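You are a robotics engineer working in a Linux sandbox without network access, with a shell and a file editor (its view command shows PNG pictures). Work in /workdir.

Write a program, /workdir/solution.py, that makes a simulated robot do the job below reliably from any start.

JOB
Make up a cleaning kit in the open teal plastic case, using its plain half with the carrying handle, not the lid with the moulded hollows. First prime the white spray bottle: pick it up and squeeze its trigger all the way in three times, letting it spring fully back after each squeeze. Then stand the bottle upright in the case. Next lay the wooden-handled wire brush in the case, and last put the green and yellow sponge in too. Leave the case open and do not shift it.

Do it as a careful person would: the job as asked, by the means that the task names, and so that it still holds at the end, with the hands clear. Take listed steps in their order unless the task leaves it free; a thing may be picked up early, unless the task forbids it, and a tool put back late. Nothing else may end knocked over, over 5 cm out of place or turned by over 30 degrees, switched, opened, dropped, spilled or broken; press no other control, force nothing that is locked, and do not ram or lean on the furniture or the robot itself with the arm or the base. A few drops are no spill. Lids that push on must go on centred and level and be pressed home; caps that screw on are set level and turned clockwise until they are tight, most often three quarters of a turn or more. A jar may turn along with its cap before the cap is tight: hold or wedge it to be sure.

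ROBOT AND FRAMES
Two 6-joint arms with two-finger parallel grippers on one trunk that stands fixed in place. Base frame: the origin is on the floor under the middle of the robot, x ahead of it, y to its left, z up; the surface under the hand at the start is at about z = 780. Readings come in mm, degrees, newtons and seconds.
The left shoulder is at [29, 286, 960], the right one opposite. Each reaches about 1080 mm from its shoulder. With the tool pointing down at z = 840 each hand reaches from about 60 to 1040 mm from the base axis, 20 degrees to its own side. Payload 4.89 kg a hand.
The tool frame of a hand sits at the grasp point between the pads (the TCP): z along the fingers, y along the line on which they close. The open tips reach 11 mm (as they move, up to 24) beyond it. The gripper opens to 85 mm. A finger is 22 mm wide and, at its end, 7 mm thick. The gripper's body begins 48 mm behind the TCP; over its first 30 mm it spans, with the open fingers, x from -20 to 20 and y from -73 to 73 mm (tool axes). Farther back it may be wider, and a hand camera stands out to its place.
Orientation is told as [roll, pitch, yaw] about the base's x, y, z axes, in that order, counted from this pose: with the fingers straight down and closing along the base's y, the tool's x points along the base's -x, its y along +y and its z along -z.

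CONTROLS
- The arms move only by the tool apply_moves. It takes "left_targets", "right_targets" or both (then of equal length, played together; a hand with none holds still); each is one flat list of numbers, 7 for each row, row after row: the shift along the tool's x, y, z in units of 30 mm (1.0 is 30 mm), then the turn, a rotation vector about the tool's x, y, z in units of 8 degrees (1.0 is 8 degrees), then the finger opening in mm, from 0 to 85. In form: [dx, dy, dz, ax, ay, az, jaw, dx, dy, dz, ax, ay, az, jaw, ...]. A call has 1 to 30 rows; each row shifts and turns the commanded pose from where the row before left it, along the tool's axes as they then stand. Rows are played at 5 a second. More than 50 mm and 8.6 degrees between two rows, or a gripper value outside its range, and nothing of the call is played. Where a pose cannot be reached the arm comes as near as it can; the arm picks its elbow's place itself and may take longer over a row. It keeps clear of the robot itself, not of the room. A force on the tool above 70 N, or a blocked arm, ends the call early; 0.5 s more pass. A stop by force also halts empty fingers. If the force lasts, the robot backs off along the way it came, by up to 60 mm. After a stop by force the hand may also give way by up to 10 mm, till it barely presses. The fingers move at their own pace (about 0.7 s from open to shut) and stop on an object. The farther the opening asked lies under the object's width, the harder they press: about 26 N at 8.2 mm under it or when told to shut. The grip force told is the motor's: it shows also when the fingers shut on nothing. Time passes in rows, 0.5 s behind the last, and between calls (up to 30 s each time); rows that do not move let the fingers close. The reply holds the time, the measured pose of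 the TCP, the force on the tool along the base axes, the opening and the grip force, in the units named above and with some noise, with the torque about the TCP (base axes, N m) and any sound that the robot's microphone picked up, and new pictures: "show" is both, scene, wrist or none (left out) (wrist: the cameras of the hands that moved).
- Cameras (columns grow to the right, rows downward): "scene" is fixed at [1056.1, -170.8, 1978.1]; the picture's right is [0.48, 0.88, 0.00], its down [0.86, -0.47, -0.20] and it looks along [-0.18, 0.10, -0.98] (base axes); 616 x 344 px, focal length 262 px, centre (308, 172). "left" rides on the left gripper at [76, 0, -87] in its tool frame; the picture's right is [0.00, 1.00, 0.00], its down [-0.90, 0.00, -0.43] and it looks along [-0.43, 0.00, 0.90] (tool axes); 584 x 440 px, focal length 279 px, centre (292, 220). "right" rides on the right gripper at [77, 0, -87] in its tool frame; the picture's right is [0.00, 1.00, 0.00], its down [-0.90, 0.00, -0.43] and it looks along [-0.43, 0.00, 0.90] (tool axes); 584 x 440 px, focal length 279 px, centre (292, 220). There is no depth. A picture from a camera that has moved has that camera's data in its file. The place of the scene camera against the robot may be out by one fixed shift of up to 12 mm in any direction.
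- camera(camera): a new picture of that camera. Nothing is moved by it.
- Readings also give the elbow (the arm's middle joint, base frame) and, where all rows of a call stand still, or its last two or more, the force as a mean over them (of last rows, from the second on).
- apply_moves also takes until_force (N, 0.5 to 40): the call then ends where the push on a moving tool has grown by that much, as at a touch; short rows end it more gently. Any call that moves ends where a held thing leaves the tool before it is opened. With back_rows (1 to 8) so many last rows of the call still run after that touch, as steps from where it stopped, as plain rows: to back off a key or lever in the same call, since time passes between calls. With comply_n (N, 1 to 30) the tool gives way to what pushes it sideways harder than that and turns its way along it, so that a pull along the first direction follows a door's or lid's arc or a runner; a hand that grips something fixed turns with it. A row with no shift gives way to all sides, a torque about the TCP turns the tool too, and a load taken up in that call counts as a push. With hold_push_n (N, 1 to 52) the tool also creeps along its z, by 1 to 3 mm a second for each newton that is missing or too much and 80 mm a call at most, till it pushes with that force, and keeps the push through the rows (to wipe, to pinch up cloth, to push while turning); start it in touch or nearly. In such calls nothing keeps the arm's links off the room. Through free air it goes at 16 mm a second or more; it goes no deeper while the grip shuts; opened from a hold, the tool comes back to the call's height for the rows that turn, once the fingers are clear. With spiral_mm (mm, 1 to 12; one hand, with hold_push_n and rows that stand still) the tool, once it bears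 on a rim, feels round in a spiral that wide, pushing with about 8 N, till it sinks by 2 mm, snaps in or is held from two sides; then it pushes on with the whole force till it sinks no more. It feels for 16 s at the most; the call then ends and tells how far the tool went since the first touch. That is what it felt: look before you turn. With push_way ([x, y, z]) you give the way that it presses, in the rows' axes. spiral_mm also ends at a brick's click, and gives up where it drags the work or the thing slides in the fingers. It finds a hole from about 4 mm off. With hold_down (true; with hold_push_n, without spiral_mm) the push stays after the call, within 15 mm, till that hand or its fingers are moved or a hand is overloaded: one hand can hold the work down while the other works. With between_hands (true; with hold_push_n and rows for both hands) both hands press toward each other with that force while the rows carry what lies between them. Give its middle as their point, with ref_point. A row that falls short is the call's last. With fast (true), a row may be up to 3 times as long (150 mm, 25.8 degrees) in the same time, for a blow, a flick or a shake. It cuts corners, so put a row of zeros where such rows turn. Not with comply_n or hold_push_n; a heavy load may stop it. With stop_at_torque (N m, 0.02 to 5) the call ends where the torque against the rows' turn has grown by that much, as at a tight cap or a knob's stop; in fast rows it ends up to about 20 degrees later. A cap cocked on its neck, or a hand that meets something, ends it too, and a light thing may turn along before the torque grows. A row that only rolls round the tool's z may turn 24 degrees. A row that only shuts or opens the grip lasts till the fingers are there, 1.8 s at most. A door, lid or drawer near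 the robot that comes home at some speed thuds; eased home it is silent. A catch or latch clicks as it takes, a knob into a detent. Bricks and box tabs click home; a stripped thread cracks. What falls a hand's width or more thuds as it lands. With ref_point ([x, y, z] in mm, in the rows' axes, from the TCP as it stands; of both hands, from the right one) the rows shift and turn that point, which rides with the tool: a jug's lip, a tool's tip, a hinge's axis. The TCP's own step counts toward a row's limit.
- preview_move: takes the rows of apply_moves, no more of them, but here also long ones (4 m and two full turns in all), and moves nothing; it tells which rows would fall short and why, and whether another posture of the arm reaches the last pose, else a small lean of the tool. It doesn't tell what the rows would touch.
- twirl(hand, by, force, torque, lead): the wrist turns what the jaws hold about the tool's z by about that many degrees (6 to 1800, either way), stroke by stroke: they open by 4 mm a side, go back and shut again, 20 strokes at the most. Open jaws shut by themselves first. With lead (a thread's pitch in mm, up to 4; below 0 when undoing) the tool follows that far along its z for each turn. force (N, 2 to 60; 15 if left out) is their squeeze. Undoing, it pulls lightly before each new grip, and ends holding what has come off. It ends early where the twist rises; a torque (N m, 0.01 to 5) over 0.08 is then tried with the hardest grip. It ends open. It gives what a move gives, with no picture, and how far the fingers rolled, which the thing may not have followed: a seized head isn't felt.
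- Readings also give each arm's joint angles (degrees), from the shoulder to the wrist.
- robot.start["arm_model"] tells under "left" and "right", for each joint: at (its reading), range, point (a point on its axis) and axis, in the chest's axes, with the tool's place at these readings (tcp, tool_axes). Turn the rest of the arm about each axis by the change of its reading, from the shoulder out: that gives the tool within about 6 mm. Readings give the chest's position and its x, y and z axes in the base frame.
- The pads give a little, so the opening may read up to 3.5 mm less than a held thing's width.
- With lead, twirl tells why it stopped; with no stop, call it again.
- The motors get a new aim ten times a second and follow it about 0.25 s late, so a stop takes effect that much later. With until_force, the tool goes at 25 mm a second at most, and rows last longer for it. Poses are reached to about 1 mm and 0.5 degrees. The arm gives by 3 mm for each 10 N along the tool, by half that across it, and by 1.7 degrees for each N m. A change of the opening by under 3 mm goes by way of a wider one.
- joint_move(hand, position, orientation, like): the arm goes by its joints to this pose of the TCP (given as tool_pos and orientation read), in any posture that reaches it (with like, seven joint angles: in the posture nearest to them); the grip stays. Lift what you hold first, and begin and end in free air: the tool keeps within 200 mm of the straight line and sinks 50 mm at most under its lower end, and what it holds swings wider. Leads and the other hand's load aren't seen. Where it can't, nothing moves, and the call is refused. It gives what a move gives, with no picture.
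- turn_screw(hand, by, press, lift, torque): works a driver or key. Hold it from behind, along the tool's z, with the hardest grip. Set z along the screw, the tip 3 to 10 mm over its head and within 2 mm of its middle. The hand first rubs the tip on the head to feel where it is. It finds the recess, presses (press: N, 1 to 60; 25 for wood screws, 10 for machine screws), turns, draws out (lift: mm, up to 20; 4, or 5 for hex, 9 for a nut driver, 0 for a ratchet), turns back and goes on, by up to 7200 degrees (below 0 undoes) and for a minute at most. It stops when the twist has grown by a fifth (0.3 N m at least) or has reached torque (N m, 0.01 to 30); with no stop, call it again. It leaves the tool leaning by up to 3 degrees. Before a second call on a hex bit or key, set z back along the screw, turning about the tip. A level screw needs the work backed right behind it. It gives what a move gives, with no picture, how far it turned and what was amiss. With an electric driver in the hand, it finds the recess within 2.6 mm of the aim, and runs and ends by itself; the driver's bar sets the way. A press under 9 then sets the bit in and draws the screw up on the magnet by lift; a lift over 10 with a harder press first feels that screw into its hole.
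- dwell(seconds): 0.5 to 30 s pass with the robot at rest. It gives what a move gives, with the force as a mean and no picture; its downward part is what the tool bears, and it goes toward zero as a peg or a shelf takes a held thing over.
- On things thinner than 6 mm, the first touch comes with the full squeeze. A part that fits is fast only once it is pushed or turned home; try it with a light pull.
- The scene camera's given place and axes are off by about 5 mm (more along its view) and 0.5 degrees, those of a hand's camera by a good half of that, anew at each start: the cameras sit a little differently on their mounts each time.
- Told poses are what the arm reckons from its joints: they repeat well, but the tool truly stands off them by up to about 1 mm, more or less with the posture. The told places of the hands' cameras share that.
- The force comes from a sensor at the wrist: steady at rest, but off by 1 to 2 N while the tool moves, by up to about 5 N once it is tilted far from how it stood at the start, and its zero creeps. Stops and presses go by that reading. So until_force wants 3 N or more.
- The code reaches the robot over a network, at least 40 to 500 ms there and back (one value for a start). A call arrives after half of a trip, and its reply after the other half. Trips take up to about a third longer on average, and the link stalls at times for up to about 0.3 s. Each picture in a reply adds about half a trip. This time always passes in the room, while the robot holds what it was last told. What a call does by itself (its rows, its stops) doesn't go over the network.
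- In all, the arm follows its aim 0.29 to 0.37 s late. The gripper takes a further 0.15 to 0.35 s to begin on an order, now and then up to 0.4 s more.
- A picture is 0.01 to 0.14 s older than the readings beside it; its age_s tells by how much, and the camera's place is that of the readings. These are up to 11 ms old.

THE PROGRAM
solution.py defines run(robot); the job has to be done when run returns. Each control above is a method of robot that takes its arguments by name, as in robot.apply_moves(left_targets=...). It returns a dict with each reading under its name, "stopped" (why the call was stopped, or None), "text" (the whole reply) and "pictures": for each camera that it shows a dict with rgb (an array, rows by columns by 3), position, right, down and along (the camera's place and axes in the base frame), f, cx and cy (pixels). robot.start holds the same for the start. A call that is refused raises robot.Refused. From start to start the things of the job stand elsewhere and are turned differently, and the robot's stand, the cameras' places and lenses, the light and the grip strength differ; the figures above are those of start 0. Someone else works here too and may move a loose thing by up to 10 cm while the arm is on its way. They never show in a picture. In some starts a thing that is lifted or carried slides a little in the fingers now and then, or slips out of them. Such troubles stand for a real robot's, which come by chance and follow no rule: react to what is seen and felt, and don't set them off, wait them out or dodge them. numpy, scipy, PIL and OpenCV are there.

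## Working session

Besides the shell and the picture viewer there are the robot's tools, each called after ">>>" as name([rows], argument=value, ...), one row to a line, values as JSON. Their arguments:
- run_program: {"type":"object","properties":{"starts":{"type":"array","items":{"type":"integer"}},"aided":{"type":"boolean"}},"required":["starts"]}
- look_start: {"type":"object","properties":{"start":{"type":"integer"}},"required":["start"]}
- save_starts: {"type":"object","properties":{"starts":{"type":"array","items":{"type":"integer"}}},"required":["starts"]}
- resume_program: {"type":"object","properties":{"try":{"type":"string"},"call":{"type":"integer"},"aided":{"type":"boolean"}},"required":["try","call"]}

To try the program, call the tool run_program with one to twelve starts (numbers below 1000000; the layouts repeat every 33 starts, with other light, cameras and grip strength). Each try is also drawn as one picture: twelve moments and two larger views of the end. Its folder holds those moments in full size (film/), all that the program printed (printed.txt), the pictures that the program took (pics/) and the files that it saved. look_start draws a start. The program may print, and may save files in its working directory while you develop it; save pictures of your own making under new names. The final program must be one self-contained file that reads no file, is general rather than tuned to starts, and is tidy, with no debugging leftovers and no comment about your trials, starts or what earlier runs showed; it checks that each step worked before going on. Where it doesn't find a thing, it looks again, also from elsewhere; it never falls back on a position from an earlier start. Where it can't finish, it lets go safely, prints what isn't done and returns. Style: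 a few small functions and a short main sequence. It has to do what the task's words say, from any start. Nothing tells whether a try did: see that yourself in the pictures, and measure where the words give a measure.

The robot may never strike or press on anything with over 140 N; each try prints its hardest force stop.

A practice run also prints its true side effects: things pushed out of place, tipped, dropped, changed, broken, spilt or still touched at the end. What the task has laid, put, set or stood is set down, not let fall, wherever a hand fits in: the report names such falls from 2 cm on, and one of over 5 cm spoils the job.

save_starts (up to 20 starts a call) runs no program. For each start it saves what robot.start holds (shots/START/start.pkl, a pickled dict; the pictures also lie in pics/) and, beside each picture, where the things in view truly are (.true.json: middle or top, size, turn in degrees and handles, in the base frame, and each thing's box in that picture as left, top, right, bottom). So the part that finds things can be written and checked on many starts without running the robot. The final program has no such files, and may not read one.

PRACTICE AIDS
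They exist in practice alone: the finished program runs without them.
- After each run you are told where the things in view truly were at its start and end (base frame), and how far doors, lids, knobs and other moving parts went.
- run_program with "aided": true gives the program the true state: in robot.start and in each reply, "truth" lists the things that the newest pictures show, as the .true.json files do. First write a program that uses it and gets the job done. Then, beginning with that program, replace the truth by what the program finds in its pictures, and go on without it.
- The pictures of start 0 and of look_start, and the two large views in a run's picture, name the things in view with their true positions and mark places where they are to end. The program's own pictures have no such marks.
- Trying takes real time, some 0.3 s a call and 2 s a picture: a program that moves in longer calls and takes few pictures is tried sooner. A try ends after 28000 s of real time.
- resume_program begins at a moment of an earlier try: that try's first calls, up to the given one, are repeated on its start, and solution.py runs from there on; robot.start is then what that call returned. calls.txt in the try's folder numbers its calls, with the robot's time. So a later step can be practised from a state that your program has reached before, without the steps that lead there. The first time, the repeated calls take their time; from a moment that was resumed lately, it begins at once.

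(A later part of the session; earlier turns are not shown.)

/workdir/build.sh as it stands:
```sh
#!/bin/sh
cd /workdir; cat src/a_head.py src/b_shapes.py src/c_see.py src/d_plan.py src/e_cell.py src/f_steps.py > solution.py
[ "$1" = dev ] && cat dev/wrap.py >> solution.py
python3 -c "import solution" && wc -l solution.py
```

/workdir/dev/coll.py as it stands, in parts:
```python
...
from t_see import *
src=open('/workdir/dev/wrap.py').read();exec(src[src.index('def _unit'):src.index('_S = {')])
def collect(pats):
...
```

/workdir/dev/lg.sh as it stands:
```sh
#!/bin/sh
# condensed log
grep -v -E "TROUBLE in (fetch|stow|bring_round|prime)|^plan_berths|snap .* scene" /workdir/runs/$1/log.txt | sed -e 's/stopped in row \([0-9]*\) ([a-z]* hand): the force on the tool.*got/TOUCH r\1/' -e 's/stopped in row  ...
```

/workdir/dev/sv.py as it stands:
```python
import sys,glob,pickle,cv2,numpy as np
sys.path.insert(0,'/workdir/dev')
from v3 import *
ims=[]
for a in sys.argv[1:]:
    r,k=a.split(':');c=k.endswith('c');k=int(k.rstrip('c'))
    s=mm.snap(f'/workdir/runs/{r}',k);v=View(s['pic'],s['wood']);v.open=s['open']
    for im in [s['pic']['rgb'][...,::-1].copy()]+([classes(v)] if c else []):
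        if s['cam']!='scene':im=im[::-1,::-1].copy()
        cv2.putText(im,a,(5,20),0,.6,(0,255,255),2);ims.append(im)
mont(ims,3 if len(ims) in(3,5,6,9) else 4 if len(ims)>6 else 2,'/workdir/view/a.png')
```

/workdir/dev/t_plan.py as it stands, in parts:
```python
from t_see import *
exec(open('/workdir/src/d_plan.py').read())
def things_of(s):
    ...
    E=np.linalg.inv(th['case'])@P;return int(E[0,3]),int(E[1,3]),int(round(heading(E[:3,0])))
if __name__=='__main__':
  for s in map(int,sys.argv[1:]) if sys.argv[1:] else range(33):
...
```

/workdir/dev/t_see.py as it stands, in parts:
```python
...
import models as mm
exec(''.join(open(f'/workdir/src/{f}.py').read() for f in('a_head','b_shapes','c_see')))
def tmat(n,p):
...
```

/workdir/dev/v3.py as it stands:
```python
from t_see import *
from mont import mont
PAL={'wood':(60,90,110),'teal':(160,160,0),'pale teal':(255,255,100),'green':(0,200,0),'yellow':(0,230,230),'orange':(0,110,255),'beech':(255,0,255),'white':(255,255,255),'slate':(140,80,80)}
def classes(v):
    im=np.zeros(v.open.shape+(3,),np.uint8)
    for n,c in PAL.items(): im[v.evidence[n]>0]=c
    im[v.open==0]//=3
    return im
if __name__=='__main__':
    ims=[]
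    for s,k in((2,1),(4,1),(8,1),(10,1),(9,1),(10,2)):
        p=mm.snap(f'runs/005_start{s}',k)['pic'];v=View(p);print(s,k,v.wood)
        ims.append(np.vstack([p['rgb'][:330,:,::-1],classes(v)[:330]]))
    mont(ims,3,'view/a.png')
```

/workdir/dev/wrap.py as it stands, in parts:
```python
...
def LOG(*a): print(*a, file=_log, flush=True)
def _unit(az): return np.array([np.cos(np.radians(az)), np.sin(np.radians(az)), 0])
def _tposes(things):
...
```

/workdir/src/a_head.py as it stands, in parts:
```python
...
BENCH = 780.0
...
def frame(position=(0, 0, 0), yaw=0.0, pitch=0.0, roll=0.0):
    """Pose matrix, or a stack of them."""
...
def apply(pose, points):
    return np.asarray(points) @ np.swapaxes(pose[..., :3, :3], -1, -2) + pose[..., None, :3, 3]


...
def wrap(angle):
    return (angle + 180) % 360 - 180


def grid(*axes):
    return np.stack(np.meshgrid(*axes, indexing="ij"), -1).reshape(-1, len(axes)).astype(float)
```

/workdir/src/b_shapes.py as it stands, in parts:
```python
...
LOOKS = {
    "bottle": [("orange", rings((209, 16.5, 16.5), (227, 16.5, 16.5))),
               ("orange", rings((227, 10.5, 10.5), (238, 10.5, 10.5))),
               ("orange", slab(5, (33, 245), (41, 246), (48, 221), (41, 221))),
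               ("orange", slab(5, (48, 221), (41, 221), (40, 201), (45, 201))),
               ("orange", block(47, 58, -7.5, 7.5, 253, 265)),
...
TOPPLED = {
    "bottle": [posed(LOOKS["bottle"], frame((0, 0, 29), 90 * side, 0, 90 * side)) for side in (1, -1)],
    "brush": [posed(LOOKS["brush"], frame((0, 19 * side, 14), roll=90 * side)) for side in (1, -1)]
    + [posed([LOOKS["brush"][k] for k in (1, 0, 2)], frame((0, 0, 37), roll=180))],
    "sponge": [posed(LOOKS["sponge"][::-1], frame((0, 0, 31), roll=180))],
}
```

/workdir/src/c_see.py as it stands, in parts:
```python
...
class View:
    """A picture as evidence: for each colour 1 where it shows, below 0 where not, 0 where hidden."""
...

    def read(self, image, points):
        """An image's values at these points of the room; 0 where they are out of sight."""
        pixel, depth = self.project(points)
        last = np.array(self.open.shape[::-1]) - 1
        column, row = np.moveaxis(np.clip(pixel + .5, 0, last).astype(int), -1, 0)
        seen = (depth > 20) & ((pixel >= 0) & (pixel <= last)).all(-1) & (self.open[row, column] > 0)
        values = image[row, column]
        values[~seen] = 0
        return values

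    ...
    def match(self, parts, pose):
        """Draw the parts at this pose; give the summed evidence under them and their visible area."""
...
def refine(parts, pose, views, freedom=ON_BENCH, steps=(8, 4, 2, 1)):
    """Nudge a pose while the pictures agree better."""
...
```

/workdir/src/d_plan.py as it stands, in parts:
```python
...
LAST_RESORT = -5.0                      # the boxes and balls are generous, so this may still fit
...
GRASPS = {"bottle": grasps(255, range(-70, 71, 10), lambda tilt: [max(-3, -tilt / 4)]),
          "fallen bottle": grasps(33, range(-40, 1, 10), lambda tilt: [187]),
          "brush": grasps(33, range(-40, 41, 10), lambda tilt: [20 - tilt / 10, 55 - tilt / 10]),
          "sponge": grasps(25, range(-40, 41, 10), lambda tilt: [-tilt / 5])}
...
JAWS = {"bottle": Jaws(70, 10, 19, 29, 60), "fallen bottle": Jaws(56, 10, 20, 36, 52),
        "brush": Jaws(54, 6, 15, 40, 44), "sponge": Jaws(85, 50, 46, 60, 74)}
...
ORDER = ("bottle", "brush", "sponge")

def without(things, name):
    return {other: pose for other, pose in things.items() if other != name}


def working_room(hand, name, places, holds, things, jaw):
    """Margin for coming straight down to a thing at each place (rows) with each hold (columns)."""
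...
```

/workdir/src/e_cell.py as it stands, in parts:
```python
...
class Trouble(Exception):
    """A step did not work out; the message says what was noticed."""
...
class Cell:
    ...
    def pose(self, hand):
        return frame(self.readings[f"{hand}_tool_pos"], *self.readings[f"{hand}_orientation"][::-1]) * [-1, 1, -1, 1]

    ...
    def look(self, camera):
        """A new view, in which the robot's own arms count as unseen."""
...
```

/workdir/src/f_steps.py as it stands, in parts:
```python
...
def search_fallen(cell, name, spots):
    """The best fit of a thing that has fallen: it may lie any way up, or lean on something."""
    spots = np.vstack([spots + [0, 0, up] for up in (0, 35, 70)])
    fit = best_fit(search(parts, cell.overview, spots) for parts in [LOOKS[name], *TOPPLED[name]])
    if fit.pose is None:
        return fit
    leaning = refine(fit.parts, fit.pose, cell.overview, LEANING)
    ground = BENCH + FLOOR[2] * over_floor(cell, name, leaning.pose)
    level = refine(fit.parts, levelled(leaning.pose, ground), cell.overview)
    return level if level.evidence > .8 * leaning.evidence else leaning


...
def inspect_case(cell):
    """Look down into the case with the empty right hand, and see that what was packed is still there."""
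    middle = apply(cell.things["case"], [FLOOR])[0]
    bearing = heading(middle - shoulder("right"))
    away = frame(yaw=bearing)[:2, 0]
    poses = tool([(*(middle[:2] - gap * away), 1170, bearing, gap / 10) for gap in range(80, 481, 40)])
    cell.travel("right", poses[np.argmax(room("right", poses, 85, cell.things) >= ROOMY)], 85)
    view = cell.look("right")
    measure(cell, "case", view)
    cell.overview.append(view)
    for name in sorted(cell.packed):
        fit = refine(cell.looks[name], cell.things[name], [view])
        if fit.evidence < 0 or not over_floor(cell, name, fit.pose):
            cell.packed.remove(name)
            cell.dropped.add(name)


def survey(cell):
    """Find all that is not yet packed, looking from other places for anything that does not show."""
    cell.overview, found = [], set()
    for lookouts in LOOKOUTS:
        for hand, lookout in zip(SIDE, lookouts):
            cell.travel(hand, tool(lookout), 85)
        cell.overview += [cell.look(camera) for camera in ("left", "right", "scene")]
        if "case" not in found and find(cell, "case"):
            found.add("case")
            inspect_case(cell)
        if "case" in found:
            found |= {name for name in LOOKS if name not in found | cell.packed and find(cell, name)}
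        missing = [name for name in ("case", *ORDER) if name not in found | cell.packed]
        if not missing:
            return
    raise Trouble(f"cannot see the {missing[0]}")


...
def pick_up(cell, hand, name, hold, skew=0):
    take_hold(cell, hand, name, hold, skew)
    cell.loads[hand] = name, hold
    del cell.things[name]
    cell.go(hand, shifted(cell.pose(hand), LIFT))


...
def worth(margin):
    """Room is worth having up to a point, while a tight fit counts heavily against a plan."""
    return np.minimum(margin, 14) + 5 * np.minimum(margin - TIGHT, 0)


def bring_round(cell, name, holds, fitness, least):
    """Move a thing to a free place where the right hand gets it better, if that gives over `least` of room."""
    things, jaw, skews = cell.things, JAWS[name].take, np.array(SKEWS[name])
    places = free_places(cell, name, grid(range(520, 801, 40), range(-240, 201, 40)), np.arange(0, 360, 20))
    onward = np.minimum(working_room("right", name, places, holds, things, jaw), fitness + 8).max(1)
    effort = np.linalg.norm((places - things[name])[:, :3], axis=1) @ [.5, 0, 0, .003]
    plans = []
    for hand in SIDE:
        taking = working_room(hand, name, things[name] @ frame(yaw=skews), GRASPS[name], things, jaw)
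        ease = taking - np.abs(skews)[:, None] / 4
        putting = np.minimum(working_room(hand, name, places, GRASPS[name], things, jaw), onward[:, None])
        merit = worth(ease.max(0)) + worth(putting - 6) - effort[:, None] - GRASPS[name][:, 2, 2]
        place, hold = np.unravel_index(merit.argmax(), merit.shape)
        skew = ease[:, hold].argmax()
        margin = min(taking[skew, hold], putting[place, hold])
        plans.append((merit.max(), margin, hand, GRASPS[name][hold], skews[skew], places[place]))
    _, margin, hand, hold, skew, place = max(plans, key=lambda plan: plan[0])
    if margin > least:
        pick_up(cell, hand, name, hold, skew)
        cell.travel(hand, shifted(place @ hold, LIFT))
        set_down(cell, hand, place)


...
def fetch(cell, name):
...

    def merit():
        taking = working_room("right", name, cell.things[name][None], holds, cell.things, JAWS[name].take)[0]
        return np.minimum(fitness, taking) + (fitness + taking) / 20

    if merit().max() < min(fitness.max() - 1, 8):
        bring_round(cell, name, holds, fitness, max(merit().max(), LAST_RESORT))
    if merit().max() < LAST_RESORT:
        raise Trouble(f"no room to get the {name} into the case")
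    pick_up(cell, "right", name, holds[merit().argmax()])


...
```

```bash
cd /workdir && cat > dev/sub.py <<'E'
def sub(f,a,b):
    f='/workdir/'+(f if '/' in f else 'src/'+{'a':'a_head','b':'b_shapes','c':'c_see','d':'d_plan','e':'e_cell','f':'f_steps'}[f]+'.py')
    s=open(f).read();assert s.count(a)==1,(f,a,s.count(a));open(f,'w').write(s.replace(a,b))
def between(f,a,b,new):
    f='/workdir/'+(f if '/' in f else 'src/'+{'a':'a_head','b':'b_shapes','c':'c_see','d':'d_plan','e':'e_cell','f':'f_steps'}[f]+'.py')
    s=open(f).read();i=s.index(a);j=s.index(b,i) if b else len(s);open(f,'w').write(s[:i]+new+s[j:])
E
cd dev && python3 - <<'E'
from sub import *
sub('d','[20 - tilt / 10, 55 - tilt / 10]','[20 - tilt / 10, -55 - tilt / 10]')
sub('d','def without(','''def awkwardness(holds):
    """A small price, in mm of room, for holding a thing off its middle or with a leaning hand."""
    return np.abs(holds[:, 0, 3]) / 15 + holds[:, 2, 2] + 1


def without(''')
sub('f','- effort[:, None] - GRASPS[name][:, 2, 2]','- effort[:, None] - awkwardness(GRASPS[name])')
sub('f','''    def merit():
        taking = working_room("right", name, cell.things[name][None], holds, cell.things, JAWS[name].take)[0]
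        return np.minimum(fitness, taking) + (fitness + taking) / 20

    if merit().max() < min(fitness.max() - 1, 8):
        bring_round(cell, name, holds, fitness, max(merit().max(), LAST_RESORT))
    if merit().max() < LAST_RESORT:
        raise Trouble(f"no room to get the {name} into the case")
    pick_up(cell, "right", name, holds[merit().argmax()])
''','''    def best_hold():
        taking = working_room("right", name, cell.things[name][None], holds, cell.things, JAWS[name].take)[0]
        margin = np.minimum(fitness, taking)
        best = np.argmax(worth(margin) + (fitness + taking) / 20 - awkwardness(holds))
        return holds[best], margin[best]

    hold, margin = best_hold()
    if margin < min(fitness.max() - 2, 6):
        bring_round(cell, name, holds, fitness, max(margin + 2, LAST_RESORT))
        hold, margin = best_hold()
    if margin < LAST_RESORT:
        raise Trouble(f"no room to get the {name} into the case")
    pick_up(cell, "right", name, hold)
''')
E
cd .. && ./build.sh dev
```

```text
1060 solution.py
```

>>> run_program(starts=[2,4,5,6,7,24], aided=true)

```text
start 2: the program ran to its end; ended at 369 s after 145 calls; force stops 0; side effects: spray tipped; picture: runs/011_start2/film.png
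truly, at the start (base frame, mm): spray bottle middle [982.0, 163.0, 915.0], turned -111.0 degrees; teal tool case top [937.0, -314.0, 788.0], turned -166.0 degrees; wire brush middle [651.0, 441.0, 800.0], turned 30.0 degrees; sponge middle [693.0, 170.0, 796.0]; tool case middle [927.0, -281.0, 816.0], turned -163.0 degrees; steel surface plate middle [382.0, 71.0, 786.0], turned -45.0 degrees; tester test key middle [814.0, 322.0, 852.0], slid to -0.0 (shut 0.0, open 2.0); tester run key middle [880.0, 255.0, 852.0], slid to -0.0 (shut 0.0, open 2.0)
truly, at the end (base frame, mm): spray bottle middle [799.0, 40.0, 807.0], turned 131.0 degrees; spray bottle trigger middle [891.0, 72.0, 805.0], turned to -0.0 degrees (shut 0.0, open 20.0); teal tool case top [937.0, -314.0, 788.0], turned -166.0 degrees; wire brush middle [651.0, 441.0, 800.0], turned 30.0 degrees; sponge middle [693.0, 170.0, 796.0]; tool case middle [927.0, -281.0, 816.0], turned -163.0 degrees; tool case lid middle [1005.0, -539.0, 816.0], turned to 175.0 degrees (shut 0.0, open 175.0)
truly, parts that move: tester test key slides from 0 (shut) to 2 (open) mm: -0 at the start, -0 to -0 on the way, -0 at the end; tester run key slides from 0 (shut) to 2 (open) mm: -0 at the start, -0 to -0 on the way, -0 at the end; spray bottle trigger turns from 0 (shut) to 20 (open) degrees: -0 at the start, -0 to 20 on the way, -0 at the end; tool case lid turns from 0 (shut) to 175 (open) degrees: 175 at the start, 175 to 175 on the way, 175 at the end; grinder collet turns from 0 (shut) to 360 (open) degrees: 0 at the start, 0 to 0 on the way, 0 at the end; grinder switch slides from 0 (shut) to 12 (open) mm: 0 at the start, 0 to 0 on the way, 0 at the end
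Setback: the bottle is no longer between the fingers.
Setback: neither hand can stand the fallen bottle up.
Setback: neither hand can stand the fallen bottle up.
Setback: neither hand can stand the fallen bottle up.
Setback: neither hand can stand the fallen bottle up.
Setback: neither hand can stand the fallen bottle up.
Setback: the fingers did not close properly on the fallen bottle.
Setback: neither hand can stand the fallen bottle up.
Setback: neither hand can stand the fallen bottle up.
Setback: neither hand can stand the fallen bottle up.
Setback: neither hand can stand the fallen bottle up.
Setback: neither hand can stand the fallen bottle up.
Not finished: 3 of 3 squeezes made; not packed: bottle, brush, sponge.

start 4: the program ran to its end; ended at 279 s after 88 calls; force stops 0; side effects: none; picture: runs/011_start4/film.png
truly, at the start (base frame, mm): spray bottle middle [687.0, -52.0, 915.0], turned -72.0 degrees; spray bottle trigger middle [676.0, -17.0, 1005.0], turned to -0.0 degrees (shut 0.0, open 20.0); teal tool case top [1075.0, -369.0, 788.0], turned 42.0 degrees; wire brush middle [675.0, 350.0, 800.0], turned -129.0 degrees; sponge middle [799.0, 134.0, 796.0]; tool case middle [1099.0, -393.0, 816.0], turned 46.0 degrees; outer tool case latch middle [712.0, -193.0, 894.0], turned to 17.0 degrees (shut 0.0, open 100.0); steel surface plate middle [488.0, 35.0, 786.0], turned -45.0 degrees; tool case lid middle [907.0, -204.0, 816.0], turned to 175.0 degrees (shut 0.0, open 175.0); inner tool case latch middle [891.0, -10.0, 894.0], turned to 17.0 degrees (shut 0.0, open 100.0)
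truly, at the end (base frame, mm): spray bottle middle [1096.0, -307.0, 923.0], turned -164.0 degrees; spray bottle trigger middle [1131.0, -296.0, 1013.0], turned to -0.0 degrees (shut 0.0, open 20.0); teal tool case top [1075.0, -369.0, 788.0], turned 42.0 degrees; wire brush middle [1098.0, -402.0, 808.0], turned -142.0 degrees; sponge middle [991.0, -394.0, 804.0]; tool case middle [1099.0, -393.0, 816.0], turned 46.0 degrees
truly, parts that move: spray bottle trigger turns from 0 (shut) to 20 (open) degrees: -0 at the start, -0 to 20 on the way, -0 at the end; outer tool case latch turns from 0 (shut) to 100 (open) degrees: 17 at the start, 17 to 17 on the way, 17 at the end; tool case lid turns from 0 (shut) to 175 (open) degrees: 175 at the start, 175 to 175 on the way, 175 at the end; inner tool case latch turns from 0 (shut) to 100 (open) degrees: 17 at the start, 17 to 17 on the way, 17 at the end; tester run key slides from 0 (shut) to 2 (open) mm: -0 at the start, -0 to -0 on the way, -0 at the end; tester test key slides from 0 (shut) to 2 (open) mm: -0 at the start, -0 to -0 on the way, -0 at the end
The bottle is primed and the kit is packed.

start 5: the program ran to its end; ended at 308 s after 102 calls; force stops 0; side effects: none; picture: runs/011_start5/film.png
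truly, at the start (base frame, mm): spray bottle middle [769.0, -12.0, 915.0], turned 54.0 degrees; spray bottle trigger middle [747.0, -41.0, 1005.0], turned to -0.0 degrees (shut 0.0, open 20.0); teal tool case top [945.0, -270.0, 788.0], turned -88.0 degrees; wire brush middle [554.0, 94.0, 800.0], turned -46.0 degrees; sponge middle [728.0, 135.0, 796.0]; tool case middle [911.0, -273.0, 816.0], turned -85.0 degrees; tester test key middle [849.0, 287.0, 852.0], slid to -0.0 (shut 0.0, open 2.0); steel surface plate middle [417.0, 36.0, 786.0], turned -45.0 degrees; tester run key middle [916.0, 220.0, 852.0], slid to -0.0 (shut 0.0, open 2.0)
truly, at the end (base frame, mm): spray bottle middle [983.0, -359.0, 923.0], turned -175.0 degrees; spray bottle trigger middle [1020.0, -356.0, 1013.0], turned to -0.0 degrees (shut 0.0, open 20.0); teal tool case top [945.0, -270.0, 788.0], turned -88.0 degrees; wire brush middle [902.0, -262.0, 808.0], turned 87.0 degrees; sponge middle [983.0, -237.0, 804.0]; tool case middle [911.0, -273.0, 816.0], turned -85.0 degrees
truly, parts that move: spray bottle trigger turns from 0 (shut) to 20 (open) degrees: -0 at the start, -0 to 20 on the way, -0 at the end; tester test key slides from 0 (shut) to 2 (open) mm: -0 at the start, -0 to -0 on the way, -0 at the end; tester run key slides from 0 (shut) to 2 (open) mm: -0 at the start, -0 to -0 on the way, -0 at the end; tool case lid turns from 0 (shut) to 175 (open) degrees: 175 at the start, 175 to 175 on the way, 175 at the end; inner tool case latch turns from 0 (shut) to 100 (open) degrees: 17 at the start, 17 to 17 on the way, 17 at the end; outer tool case latch turns from 0 (shut) to 100 (open) degrees: 17 at the start, 17 to 17 on the way, 17 at the end
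The bottle is primed and the kit is packed.

start 6: the program ran to its end; ended at 277 s after 99 calls; force stops 0; side effects: none; picture: runs/011_start6/film.png
truly, at the start (base frame, mm): spray bottle middle [694.0, -104.0, 915.0], turned 52.0 degrees; spray bottle trigger middle [671.0, -133.0, 1005.0], turned to -0.0 degrees (shut 0.0, open 20.0); teal tool case top [892.0, -324.0, 788.0], turned -68.0 degrees; wire brush middle [788.0, 394.0, 801.0], turned -146.0 degrees; sponge middle [764.0, 99.0, 796.0]; tool case middle [861.0, -339.0, 816.0], turned -64.0 degrees; tester test key middle [884.0, 251.0, 852.0], slid to -0.0 (shut 0.0, open 2.0); steel surface plate middle [453.0, 0.0, 786.0], turned -45.0 degrees
truly, at the end (base frame, mm): spray bottle middle [891.0, -236.0, 923.0], turned 131.0 degrees; teal tool case top [892.0, -324.0, 788.0], turned -68.0 degrees; wire brush middle [858.0, -336.0, 808.0], turned -64.0 degrees; sponge middle [954.0, -361.0, 804.0]; tool case middle [861.0, -339.0, 816.0], turned -64.0 degrees
truly, parts that move: spray bottle trigger turns from 0 (shut) to 20 (open) degrees: -0 at the start, -0 to 20 on the way, -0 at the end; tester test key slides from 0 (shut) to 2 (open) mm: -0 at the start, -0 to -0 on the way, -0 at the end; tester run key slides from 0 (shut) to 2 (open) mm: -0 at the start, -0 to -0 on the way, -0 at the end; tool case lid turns from 0 (shut) to 175 (open) degrees: 175 at the start, 175 to 175 on the way, 175 at the end; outer tool case latch turns from 0 (shut) to 100 (open) degrees: 17 at the start, 17 to 17 on the way, 17 at the end; inner tool case latch turns from 0 (shut) to 100 (open) degrees: 17 at the start, 17 to 17 on the way, 17 at the end; grinder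 switch slides from 0 (shut) to 12 (open) mm: 0 at the start, 0 to 0 on the way, 0 at the end; grinder collet turns from 0 (shut) to 360 (open) degrees: 0 at the start, 0 to 0 on the way, 0 at the end
The bottle is primed and the kit is packed.

start 7: the program ran to its end; ended at 357 s after 120 calls; force stops 0; side effects: none; picture: runs/011_start7/film.png
truly, at the start (base frame, mm): spray bottle middle [874.0, 59.0, 915.0], turned 54.0 degrees; teal tool case top [930.0, -344.0, 788.0], turned -95.0 degrees; wire brush middle [496.0, 146.0, 800.0], turned -47.0 degrees; sponge middle [728.0, 135.0, 796.0]; tool case middle [895.0, -342.0, 816.0], turned -92.0 degrees; steel surface plate middle [417.0, 36.0, 786.0], turned -45.0 degrees; tester test key middle [849.0, 287.0, 852.0], slid to -0.0 (shut 0.0, open 2.0)
truly, at the end (base frame, mm): spray bottle middle [746.0, -60.0, 915.0], turned 91.0 degrees; spray bottle trigger middle [746.0, -97.0, 1005.0], turned to -0.0 degrees (shut 0.0, open 20.0); teal tool case top [930.0, -344.0, 788.0], turned -95.0 degrees; wire brush middle [496.0, 146.0, 800.0], turned -47.0 degrees; sponge middle [728.0, 135.0, 796.0]; tool case middle [895.0, -342.0, 816.0], turned -92.0 degrees
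truly, parts that move: tester test key slides from 0 (shut) to 2 (open) mm: -0 at the start, -0 to -0 on the way, -0 at the end; spray bottle trigger turns from 0 (shut) to 20 (open) degrees: -0 at the start, -0 to -0 on the way, -0 at the end; tester run key slides from 0 (shut) to 2 (open) mm: -0 at the start, -0 to -0 on the way, -0 at the end
Setback: the bottle is no longer between the fingers.
Setback: the fallen bottle is not where it was expected.
Setback: the fallen bottle is not where it was expected.
Setback: the fallen bottle is not where it was expected.
Setback: the fallen bottle is not where it was expected.
Setback: the fallen bottle is not where it was expected.
Setback: the fallen bottle is not where it was expected.
Setback: the fallen bottle is not where it was expected.
Setback: the fallen bottle is not where it was expected.
Setback: the fallen bottle is not where it was expected.
Setback: the fallen bottle is not where it was expected.
Setback: the left arm did not get where it was sent (None).
Not finished: 0 of 3 squeezes made; not packed: bottle, brush, sponge.

start 24: the program ran to its end; ended at 251 s after 95 calls; force stops 0; side effects: none; picture: runs/011_start24/film.png
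truly, at the start (base frame, mm): spray bottle middle [708.0, 39.0, 915.0], turned 110.0 degrees; spray bottle trigger middle [721.0, 5.0, 1005.0], turned to -0.0 degrees (shut 0.0, open 20.0); teal tool case top [986.0, -264.0, 788.0], turned -103.0 degrees; wire brush middle [770.0, 355.0, 800.0], turned 50.0 degrees; sponge middle [764.0, 170.0, 796.0]; tool case middle [951.0, -258.0, 816.0], turned -100.0 degrees; steel surface plate middle [453.0, 71.0, 786.0], turned -45.0 degrees; tester test key middle [884.0, 322.0, 852.0], slid to -0.0 (shut 0.0, open 2.0); tester run key middle [951.0, 256.0, 852.0], slid to -0.0 (shut 0.0, open 2.0)
truly, at the end (base frame, mm): spray bottle middle [1030.0, -190.0, 923.0], turned 170.0 degrees; spray bottle trigger middle [1066.0, -196.0, 1013.0], turned to -0.0 degrees (shut 0.0, open 20.0); teal tool case top [986.0, -264.0, 788.0], turned -103.0 degrees; wire brush middle [936.0, -254.0, 808.0], turned 88.0 degrees; sponge middle [1015.0, -320.0, 804.0]; tool case middle [951.0, -258.0, 816.0], turned -100.0 degrees
truly, parts that move: spray bottle trigger turns from 0 (shut) to 20 (open) degrees: -0 at the start, -0 to 20 on the way, -0 at the end; tester test key slides from 0 (shut) to 2 (open) mm: -0 at the start, -0 to -0 on the way, -0 at the end; tester run key slides from 0 (shut) to 2 (open) mm: -0 at the start, -0 to -0 on the way, -0 at the end; tool case lid turns from 0 (shut) to 175 (open) degrees: 175 at the start, 175 to 175 on the way, 175 at the end; outer tool case latch turns from 0 (shut) to 100 (open) degrees: 17 at the start, 17 to 17 on the way, 17 at the end; inner tool case latch turns from 0 (shut) to 100 (open) degrees: 17 at the start, 17 to 17 on the way, 17 at the end
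The bottle is primed and the kit is packed.
```

```bash
cd /workdir && dev/lg.sh 011_start2 | awk '/^stow/{f=1} f' | head -32; dev/lg.sh 011_start2 | grep -B12 -A5 "did not close" | head -30; echo; dev/lg.sh 011_start7 | sed -n '12,60p'
```

```text
stow bottle
 margin 7.5 cpu 4.1
 #57 t158.3 r n26 [670,-131,1137,20,35] F[-1.4,1.1,1.9] w85.1/10.3 g0.1 LEFT r9
 #58 dwell w85.1/10.3 
let_go
 #59 t161.4 r n1 [670,-130,1136,20,35] F[-0.1,0.4,0.9] w85.1/30.4 g0.1 
 #60 t163.9 r n8 [670,-130,1226,20,35] F[-0.5,0.9,0.7] w85.1/30.4 g0.1 
survey
 #61 t167.2 l n12 [560,220,1299,-5,12] F[0.2,0.7,0.4] w85.1/30.4 g0.0 
 #62 t169.7 r n8 [620,-260,1300,5,12] F[-0.4,0.6,0.1] w85.1/85.1 g0.2 
 TRUTH spray bottle [ 653 -117 966.] -> [799 40 807.] yaw 131.0 tilt 91
 #63 snap 12 left
 #64 snap 13 right
 fit case q0.90 a63488 at [ 966 -427 780.] -164 moved [-0.9 0 0 ] -0.4 ERR [ 5 -0.2 0 ] yaw -0.6 pitch -0.0 tt 0
 #66 t174.7 r n11 [854,-325,1169,7,8] F[-0.5,0.7,0.7] w85.1/85.1 g0.0 
 #67 snap 15 right
 fit case q0.92 a80651 at [ 967 -428 780.] -164 moved [0 1 0.] 0.0 ERR [5 0.8 0 ] yaw -0.6 pitch -0.0 tt 0
 fit bottle~1 q0.80 a25508 at [697 -49 780.] 42 moved [ 3.7 1 -0.1] -0.0 
 fit bottle~1 q0.75 a26065 at [693 -52 780.] 42 moved [-5 0 0.] -0.4 
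 fit bottle~1 q0.75 a26065 at [693 -52 780.] 42 moved [-0 -0 0.] -0.0 
 fit brush q0.79 a2677 at [648 439 780.] 30 moved [-1 0 0.] 0.4 ERR [-3.8 -0.5 0 ] yaw 0.4 pitch -0.0 tt 0
 fit sponge q0.88 a3983 at [689 168 780.] 37 moved [-1 -0 0.] 1.3 ERR [-4.3 0.5 0 ] yaw 1.5 pitch -0.0 tt None
 fit tester q0.53 a21622 at [887 329 780.] 45 moved [ 0 -0 0.] 0.4 
stand_up
TROUBLE in stand_up neither hand can stand the fallen bottle up
let_go
survey
 #68 t184.0 l n2 [560,220,1300,-5,12] F[-0.1,0.0,0.2] w85.1/85.1 g0.1 
 #69 t187.1 r n11 [620,-259,1300,5,12] F[-0.4,0.4,0.4] w85.1/85.1 g0.2 
 #70 snap 16 left
 #71 snap 17 right
 fit case q0.90 a63589 at [ 966 -425 780.] -164 moved [0 0 0.] 0.0 ERR [ 4.6 -1.4 0 ] yaw -0.9 pitch -0.0 tt 0
 fit brush q0.77 a2702 at [649 439 780.] 30 moved [ 0 -0 0.] 0.0 ERR [-2.8 -0.5 0 ] yaw 0.0 pitch -0.0 tt 0
 fit sponge q0.88 a3962 at [690 168 780.] -145 moved [ 0 -0 0.] 2.5 ERR [-3.9 -0 0 ] yaw -0.1 pitch -0.0 tt None
 fit tester q0.53 a21674 at [886 330 780.] 45 moved [-0 1 0.] 0.0 
stand_up
take_hold left fallen bottle
 #103 t269.8 r n18 [430,-480,1200,0,0] F[0.0,0.7,0.4] w85.1/85.1 g0.0 
 #104 t275.2 l n19 [830,72,903,42,-30] F[-0.9,0.4,2.6] w56.1/85.1 g0.1 
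 #105 snap 36 left
 fit bottle~1 q0.83 a47663 at [695 -46 780.] 41 moved [5 4 0.] -0.9 
 #106 t276.9 l n2 [831,74,902,42,-30] F[-1.1,1.0,2.0] w56.1/85.1 g0.1 
 #107 t281.9 l n14g [836,76,814,41,-30] F[-0.8,1.1,3.1] w56.1/85.1 g0.1 
 #108 t284.1 l n1 [836,76,814,41,-30] F[-0.3,0.8,2.9] w40.5/85.1 g32.4 
TROUBLE in take_hold the fingers did not close properly on the fallen bottle
TROUBLE in stand_up the fingers did not close properly on the fallen bottle
let_go
 #109 t285.6 l n1 [836,76,814,41,-30] F[-0.2,1.0,2.6] w60.7/85.1 g0.1 
 #110 t287.7 l n8 [834,77,876,41,-30] F[-0.7,1.4,1.8] w60.7/85.1 g0.0 
survey
 #111 t292.6 l n20 [560,218,1301,-5,12] F[0.0,-0.3,-1.6] w85.1/85.1 g0.1 

 fit sponge q0.92 a3371 at [729 134 780.] -145 moved [-1 0 0.] -1.3 ERR [ 0 -1 -0.] yaw -0.4 pitch -0.0 tt None
 fit tester q0.53 a17794 at [927 295 780.] 45 moved [-0 -0 0.] -0.0 
fetch bottle
 margin 4.7 cpu 4.6
bring_round bottle
take_hold right bottle -10
 #8 t25.8 l n12 [429,479,1199,0,0] F[0.1,0.5,0.4] w85.2/85.2 g0.1 
 #9 t32.6 r n30 [836,-16,1134,-119,-26] F[0.3,-0.1,0.2] w85.2/70.4 g0.1 
 #10 t34.4 r n5 [872,57,1124,-133,-30] F[0.1,-0.1,-0.2] w85.2/70.0 g0.1 
 #11 snap 5 right
 fit bottle q0.86 a6349 at [876 62 780.] -126 moved [2 0 0.] -2.1 ERR [ 0.1 0.2 -0 ] yaw 0.3 pitch -0.0 tt 0
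 #12 t35.9 r n2 [871,56,1125,-136,-30] F[0.6,-0.1,-0.5] w85.2/70.4 g0.0 
 #13 t40.8 r n14g [871,56,1034,-136,-30] F[0.5,0.1,0.2] w85.2/70.0 g0.1 
 #14 t42.6 r n1 [870,56,1035,-136,-30] F[1.1,0.3,1.6] w85.2/24.0 g26.9 
 #15 t44.2 r n4 [871,57,1084,-136,-30] F[0.6,0.1,-8.4] w85.2/24.0 g27.0 
 #16 t49.2 r n20 [722,-87,1086,-80,-30] F[-0.7,-0.2,0.5] w85.2/10.0 g0.0 LEFT r20
 #17 dwell w85.2/10.0 
let_go
 #18 t52.2 r n1 [722,-87,1086,-80,-30] F[-1.0,0.0,0.5] w85.2/30.0 g0.1 
 #19 t54.6 r n8 [722,-87,1176,-80,-30] F[-0.7,0.3,0.3] w85.2/30.0 g0.1 
survey
 #20 t57.8 l n12 [561,219,1300,-5,12] F[0.5,0.4,-0.3] w85.2/30.0 g0.1 
 #21 t63.2 r n23 [620,-259,1301,5,12] F[0.4,0.6,-0.1] w85.2/84.8 g0.1 
 TRUTH spray bottle [874 59 915.] -> [746 -60 915.] yaw 91.0 tilt 0
 #22 snap 6 left
 #23 snap 7 right
 fit case q0.89 a51097 at [1047 -348 780.] -92 moved [-0.1 1 0 ] 0.2 ERR [0.9 1.6 0 ] yaw -0.1 pitch -0.0 tt 0
 #25 t68.2 r n12 [852,-351,1170,5,8] F[-0.1,0.4,0.2] w85.2/84.8 g0.1 
 #26 snap 9 right
 fit case q0.97 a61463 at [1044 -348 780.] -92 moved [-0.1 -3 0 ] 0.4 ERR [ 0.8 -1.4 0 ] yaw 0.3 pitch -0.0 tt 0
 fit bottle~1 q0.82 a39451 at [ 447 290 1176.] 47 moved [-77 65.1 360.6] -37.4 
 fit bottle~1 q0.81 a10877 at [517 360 780.] 85 moved [98.5 -3.2 0 ] 37.9 
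 fit bottle~1 q0.82 a39451 at [ 447 290 1176.] 47 moved [ 0 0 -0.] 0.0 
 fit brush q0.76 a5038 at [495 147 780.] -48 moved [0 0 0.] 0.0 ERR [-1.1 -0.3 -0 ] yaw -0.7 pitch -0.0 tt 0
 fit sponge q0.92 a3368 at [729 135 780.] 35 moved [0 0 0.] 1.3 ERR [ 1.2 -0.9 -0 ] yaw -0.2 pitch -0.0 tt None
 fit tester q0.52 a17806 at [927 295 780.] 45 moved [-0 -0 0.] -0.0 
stand_up
take_hold left fallen bottle
 #27 t83.3 r n17 [430,-481,1200,0,0] F[0.3,0.1,0.2] w85.2/84.8 g0.1 
 #28 t87.7 l n15 [529,375,1414,49,2] F[-0.3,0.5,0.6] w56.4/84.8 g0.1 
 #29 snap 10 left
 fit bottle~1 q0.30 a46640 at [ 384 402 1220.] 24 moved [ 58.2 122.7 0 ] -18.3 
TROUBLE in take_hold the fallen bottle is not where it was expected
TROUBLE in stand_up the fallen bottle is not where it was expected
let_go
survey
 #30 t92.7 l n19 [560,220,1301,-5,12] F[1.1,0.9,0.4] w85.2/84.8 g0.0 
 #31 t95.9 r n12 [620,-259,1299,5,12] F[0.3,0.0,-0.3] w85.2/84.8 g0.0 
 #32 snap 11 left
```

```bash
cd /workdir && python3 dev/sv.py 011_start7:6c 011_start2:12c 011_start2:13c 011_start2:36c
```

```text
(no output)
```

View /workdir/view/a.png

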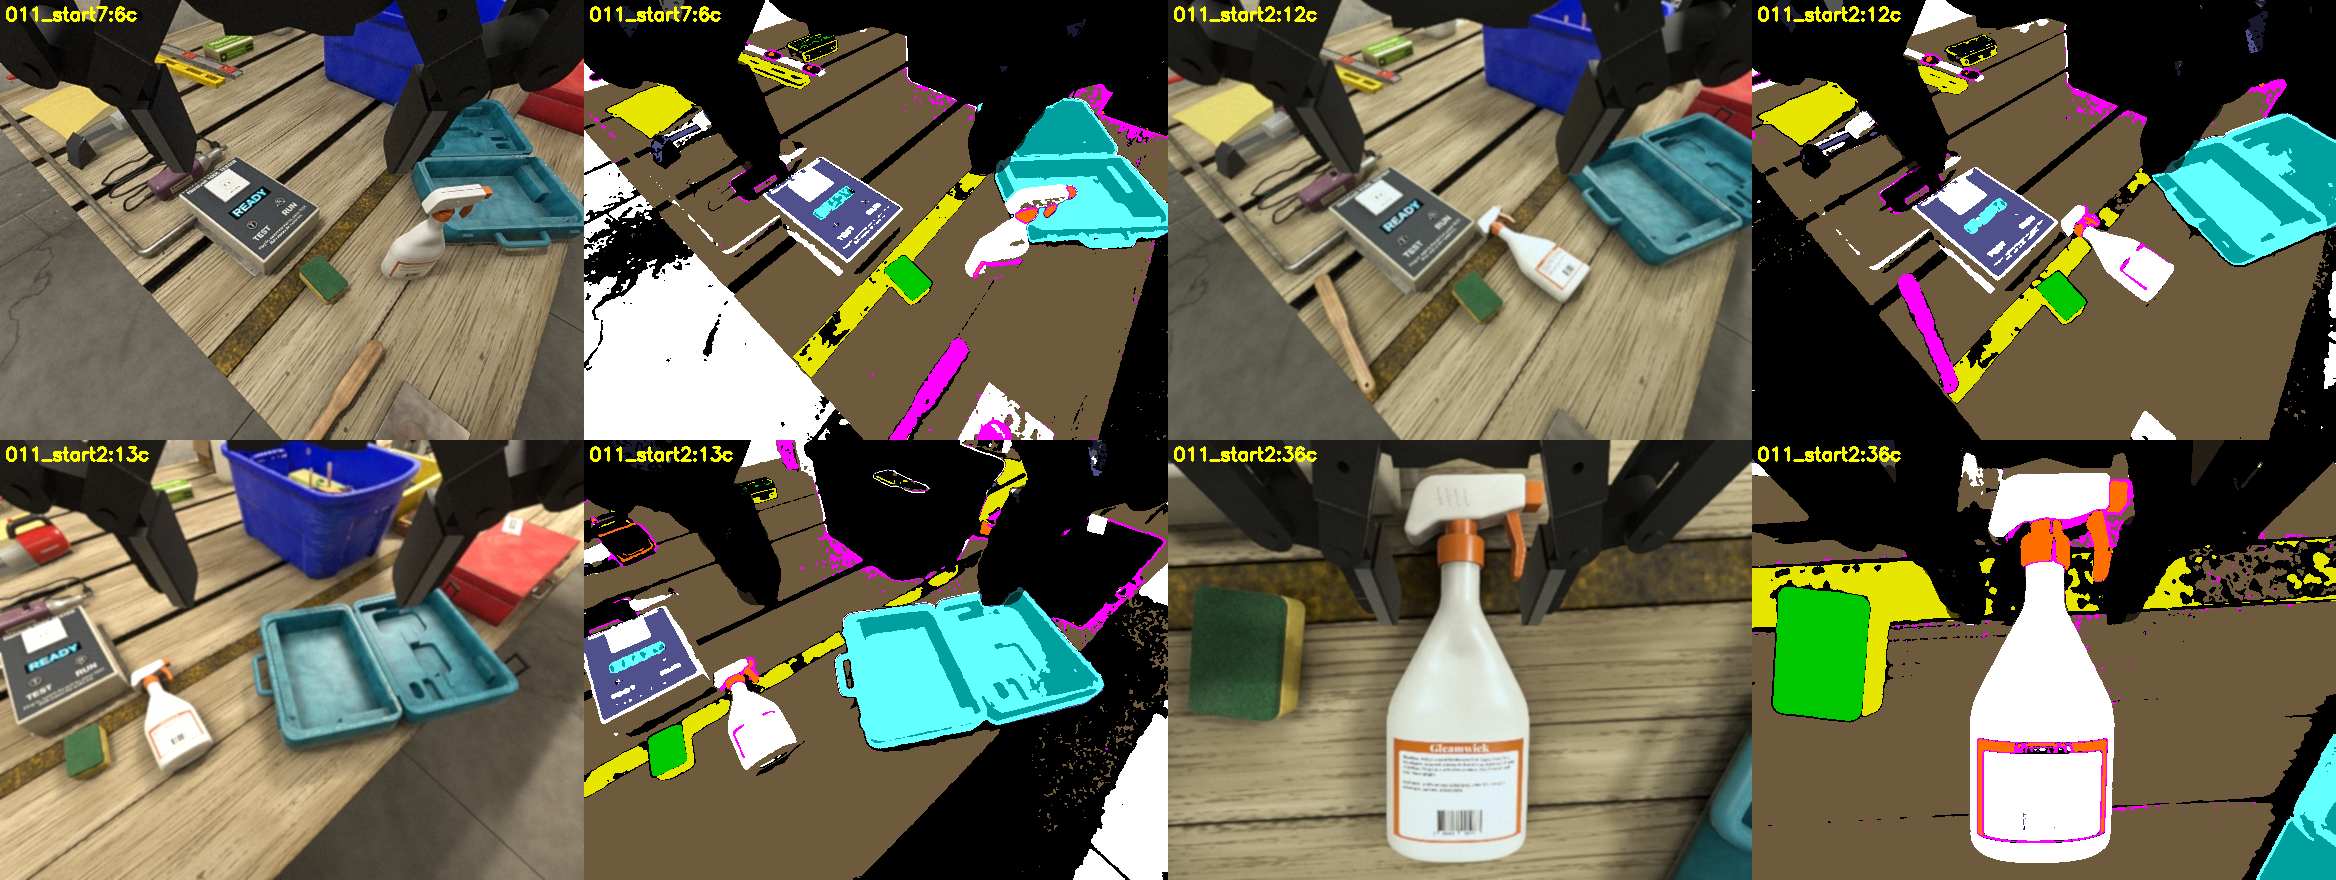

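```bash
cd /workdir/dev && python3 - <<'E'
from sub import *
sub('c','''    def read(self''','''    def discount_floor(self):
        """The grey floor passes for white, so white is to count over the bench only."""
        wood = cv2.morphologyEx(np.uint8(self.evidence["wood"] > 0), cv2.MORPH_OPEN, np.ones((9, 9)))
        if wood.any():
            off_bench = cv2.fillConvexPoly(np.ones_like(wood), cv2.convexHull(cv2.findNonZero(wood)), 0) > 0
            self.evidence["white"][off_bench] = self.evidence["label"][off_bench] = 0
        return self

    def read(self''')
sub('f','[cell.look(camera) for camera in','[cell.look(camera).discount_floor() for camera in')
sub('f','cell.overview.append(view)','cell.overview.append(view.discount_floor())')
sub('f','''    spots = np.vstack([spots + [0, 0, up] for up in (0, 35, 70)])
''','''    spots = spots[np.linalg.norm(spots - cell.things[name][:3, 3], axis=1) < 400]
    spots = np.vstack([spots + [0, 0, up] for up in (0, 35, 70)])
''')
E
cd .. && ./build.sh dev && cat > dev/t_fall.py <<'E'
import sys,glob,pickle,time,types
exec(''.join(open(f'/workdir/src/{f}.py').read() for f in('a_head','b_shapes','c_see','d_plan','e_cell','f_steps')))
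src=open('/workdir/dev/wrap.py').read();exec(src[src.index('def _unit'):src.index('_S = {')])
def groups(run):
    fs=sorted(glob.glob(f'/workdir/runs/{run}/snap*'))
    return [fs[k-2:k+2] for k,f in enumerate(fs) if 'scene' in f and k+1<len(fs) and 'right' in fs[k+1]]
def load(g):
    vs=[];T={};raw={}
    for f in g:
        s=pickle.load(open(f,'rb'));v=View(s['pic'],s['wood']);v.open=s['open'];vs.append(v.discount_floor());T.update(_tposes(s['truth']));raw.update({t['name']:t for t in s['truth'] or []})
    return vs,T,raw
if __name__=='__main__':
  for a in sys.argv[1:]:
    run,ks=a.split(':')
    for k in ks.split(','):
        g=groups(run)[int(k)];vs,T,raw=load(g);out=[]
        for n,tn,h in(('bottle','spray bottle',135),('brush','wire brush',20),('sponge','sponge',16)):
            if n not in T:continue
            c=types.SimpleNamespace(overview=vs,things={'case':T['case'][0],n:frame((*T[n][0][:2,3]+[60,-50],BENCH))})
            t=time.time();f=search_fallen(c,n,grid(np.arange(350,1250,10),np.arange(-700,700,10),[BENCH]))
            kind=[i for i,p in enumerate([LOOKS[n],*TOPPLED[n]]) if p is f.parts][0]
            P=np.vstack([p[1] for p in f.parts]);m=apply(f.pose,[(P.min(0)+P.max(0))/2])[0]
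            out.append(f"{n[:2]}~{kind} tt{raw[tn].get('tilt')} e{(m-raw[tn]['centre']).round().astype(int).tolist()} p{-np.degrees(np.arcsin(f.pose[2,0])):.0f} q{f.evidence/f.area:.2f} {time.time()-t:.0f}s")
        print(run,k,' | '.join(out),flush=True)
E
timeout 570 python3 dev/t_fall.py 011_start7:0,1 011_start2:1 010_start2:1,2,3 010_start4:1,2 010_start7:1,2 010_start6:1 011_start4:0 011_start5:0 011_start6:0 011_start24:0 010_start3:0
```

```text
1069 solution.py
011_start7 0 bo~0 tt0 e[2, 2, 0] p-0 q0.54 5s | br~0 tt0 e[-2, 0, 0] p-0 q0.74 3s | sp~0 ttNone e[0, -1, 0] p-0 q0.92 1s
011_start7 1 bo~0 tt0 e[2, 0, 0] p-0 q0.54 5s | br~0 tt0 e[-2, -1, 0] p-0 q0.75 3s | sp~0 ttNone e[2, 0, 0] p-0 q0.92 1s
011_start2 1 bo~2 tt91 e[-3, -5, 2] p-0 q0.63 5s | br~0 tt0 e[-4, -3, 0] p-0 q0.79 2s | sp~0 ttNone e[-3, -3, 0] p-0 q0.88 1s
010_start2 1 bo~0 tt0 e[1, -1, 0] p-0 q0.69 5s | br~0 tt0 e[-3, -3, 0] p-0 q0.79 2s | sp~0 ttNone e[-3, -2, 0] p-0 q0.87 1s
010_start2 2 bo~0 tt0 e[0, -2, 0] p-0 q0.66 4s | br~0 tt0 e[-3, -3, 0] p-0 q0.79 2s | sp~0 ttNone e[-4, -3, 0] p-0 q0.88 1s
010_start2 3 bo~0 tt0 e[0, -1, 0] p-0 q0.62 5s | br~0 tt0 e[-3, -3, 0] p-0 q0.78 2s | sp~0 ttNone e[-2, -3, 0] p-0 q0.87 1s
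010_start4 1 bo~0 tt0 e[1, 1, 0] p-0 q0.73 4s | br~0 tt1 e[8, 6, 0] p-0 q0.40 2s | sp~0 ttNone e[5, 3, 0] p-0 q0.81 1s
010_start4 2 bo~0 tt0 e[1, 0, 0] p-0 q0.74 4s | br~0 tt1 e[6, 5, 0] p-0 q0.33 2s | sp~0 ttNone e[4, 3, 0] p-0 q0.80 1s
010_start7 1 bo~0 tt0 e[1, 0, 0] p-0 q0.66 7s | br~0 tt0 e[-2, -1, 0] p-0 q0.75 2s | sp~0 ttNone e[2, -1, 0] p-0 q0.91 1s
010_start7 2 bo~0 tt0 e[0, -1, 0] p-0 q0.65 6s | br~0 tt0 e[2, 0, 0] p-0 q0.56 3s | sp~0 ttNone e[0, -1, 0] p-0 q0.93 1s
010_start6 1 bo~0 tt0 e[1, 2, 0] p-0 q0.54 5s | br~0 tt0 e[6, 2, 0] p0 q0.72 3s | sp~0 ttNone e[4, 2, 0] p-0 q0.88 1s
011_start4 0 bo~0 tt0 e[4, 1, 0] p-0 q0.69 7s | br~0 tt1 e[7, 5, 0] p-0 q0.47 3s | sp~0 ttNone e[3, 0, 0] p-0 q0.37 2s
011_start5 0 bo~0 tt0 e[3, 2, 0] p-0 q0.67 7s | br~0 tt0 e[-1, -1, 0] p-0 q0.23 4s | sp~0 ttNone e[3, -1, 0] p0 q0.79 2s
011_start6 0 bo~0 tt0 e[3, 2, 0] p0 q0.57 6s | br~0 tt0 e[6, 3, -2] p-0 q0.71 4s | sp~0 ttNone e[2, 1, 0] p-0 q0.87 2s
011_start24 0 bo~0 tt0 e[3, 1, 0] p-0 q0.34 7s | br~0 tt0 e[4, 1, 0] p-0 q0.68 3s | sp~0 ttNone e[0, 2, 0] p-0 q0.37 1s
010_start3 0 bo~0 tt0 e[-2, -1, 0] p-0 q0.64 8s | br~0 tt0 e[-4, 1, 0] p-0 q0.33 5s | sp~0 ttNone e[-1, 0, 0] p-0 q0.89 2s
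```

```bash
cd /workdir && cat > dev/t_q.py <<'E'
from t_fall import *
for a in sys.argv[1:]:
    run,k=a.split(':');g=groups(run)[int(k)];vs,T,raw=load(g);out=[]
    for n in ORDER:
        if n not in T:continue
        P=refine(LOOKS[n],T[n][0],vs).pose
        out.append(n[:2]+' '+' '.join('%.1f/%d'%(e/max(a,1),a) for e,a in(v.match(LOOKS[n],P) for v in vs)))
    print(a,' | '.join(out))
E
cd dev; python3 t_q.py 010_start4:1 011_start4:0 011_start5:0 011_start24:0 010_start3:0 011_start6:0; cd ..; python3 dev/sv.py 011_start5:1c 011_start5:2c 011_start24:4c 010_start3:1c
```

```text
010_start4:1 bo 0.7/7644 0.8/4654 0.4/1049 0.0/0 | br 0.4/1807 0.7/1128 -0.9/295 0.0/0 | sp 0.9/1153 0.9/1332 0.4/561 0.0/0
011_start4:0 bo 0.7/4710 0.7/6875 0.3/915 0.0/0 | br 0.5/1799 0.8/1008 -0.8/289 0.0/0 | sp 0.9/1177 -0.1/1314 0.3/574 0.0/0
011_start5:0 bo 0.7/5575 0.6/3796 0.6/807 0.7/7960 | br 0.3/2349 0.1/3032 0.4/560 0.0/0 | sp 0.9/1356 1.0/1657 0.7/441 0.3/898
011_start24:0 bo 0.4/4471 0.3/7149 0.2/994 0.2/1575 | br 0.7/1399 0.8/1526 0.2/525 0.0/0 | sp 0.9/1260 -0.1/1524 0.5/392 0.0/0
010_start3:0 bo 0.6/3989 0.6/2983 0.7/5105 0.7/5925 | br 0.8/1536 0.2/2296 0.5/2029 -0.0/3058 | sp 0.9/1309 0.9/1454 0.9/1882 0.9/1052
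011_start6:0 bo 0.7/7390 0.6/3837 0.3/2135 0.5/8924 | br 0.9/1335 1.0/1855 -0.2/802 0.0/0 | sp 1.0/1270 1.0/1464 0.4/849 1.0/2397
```

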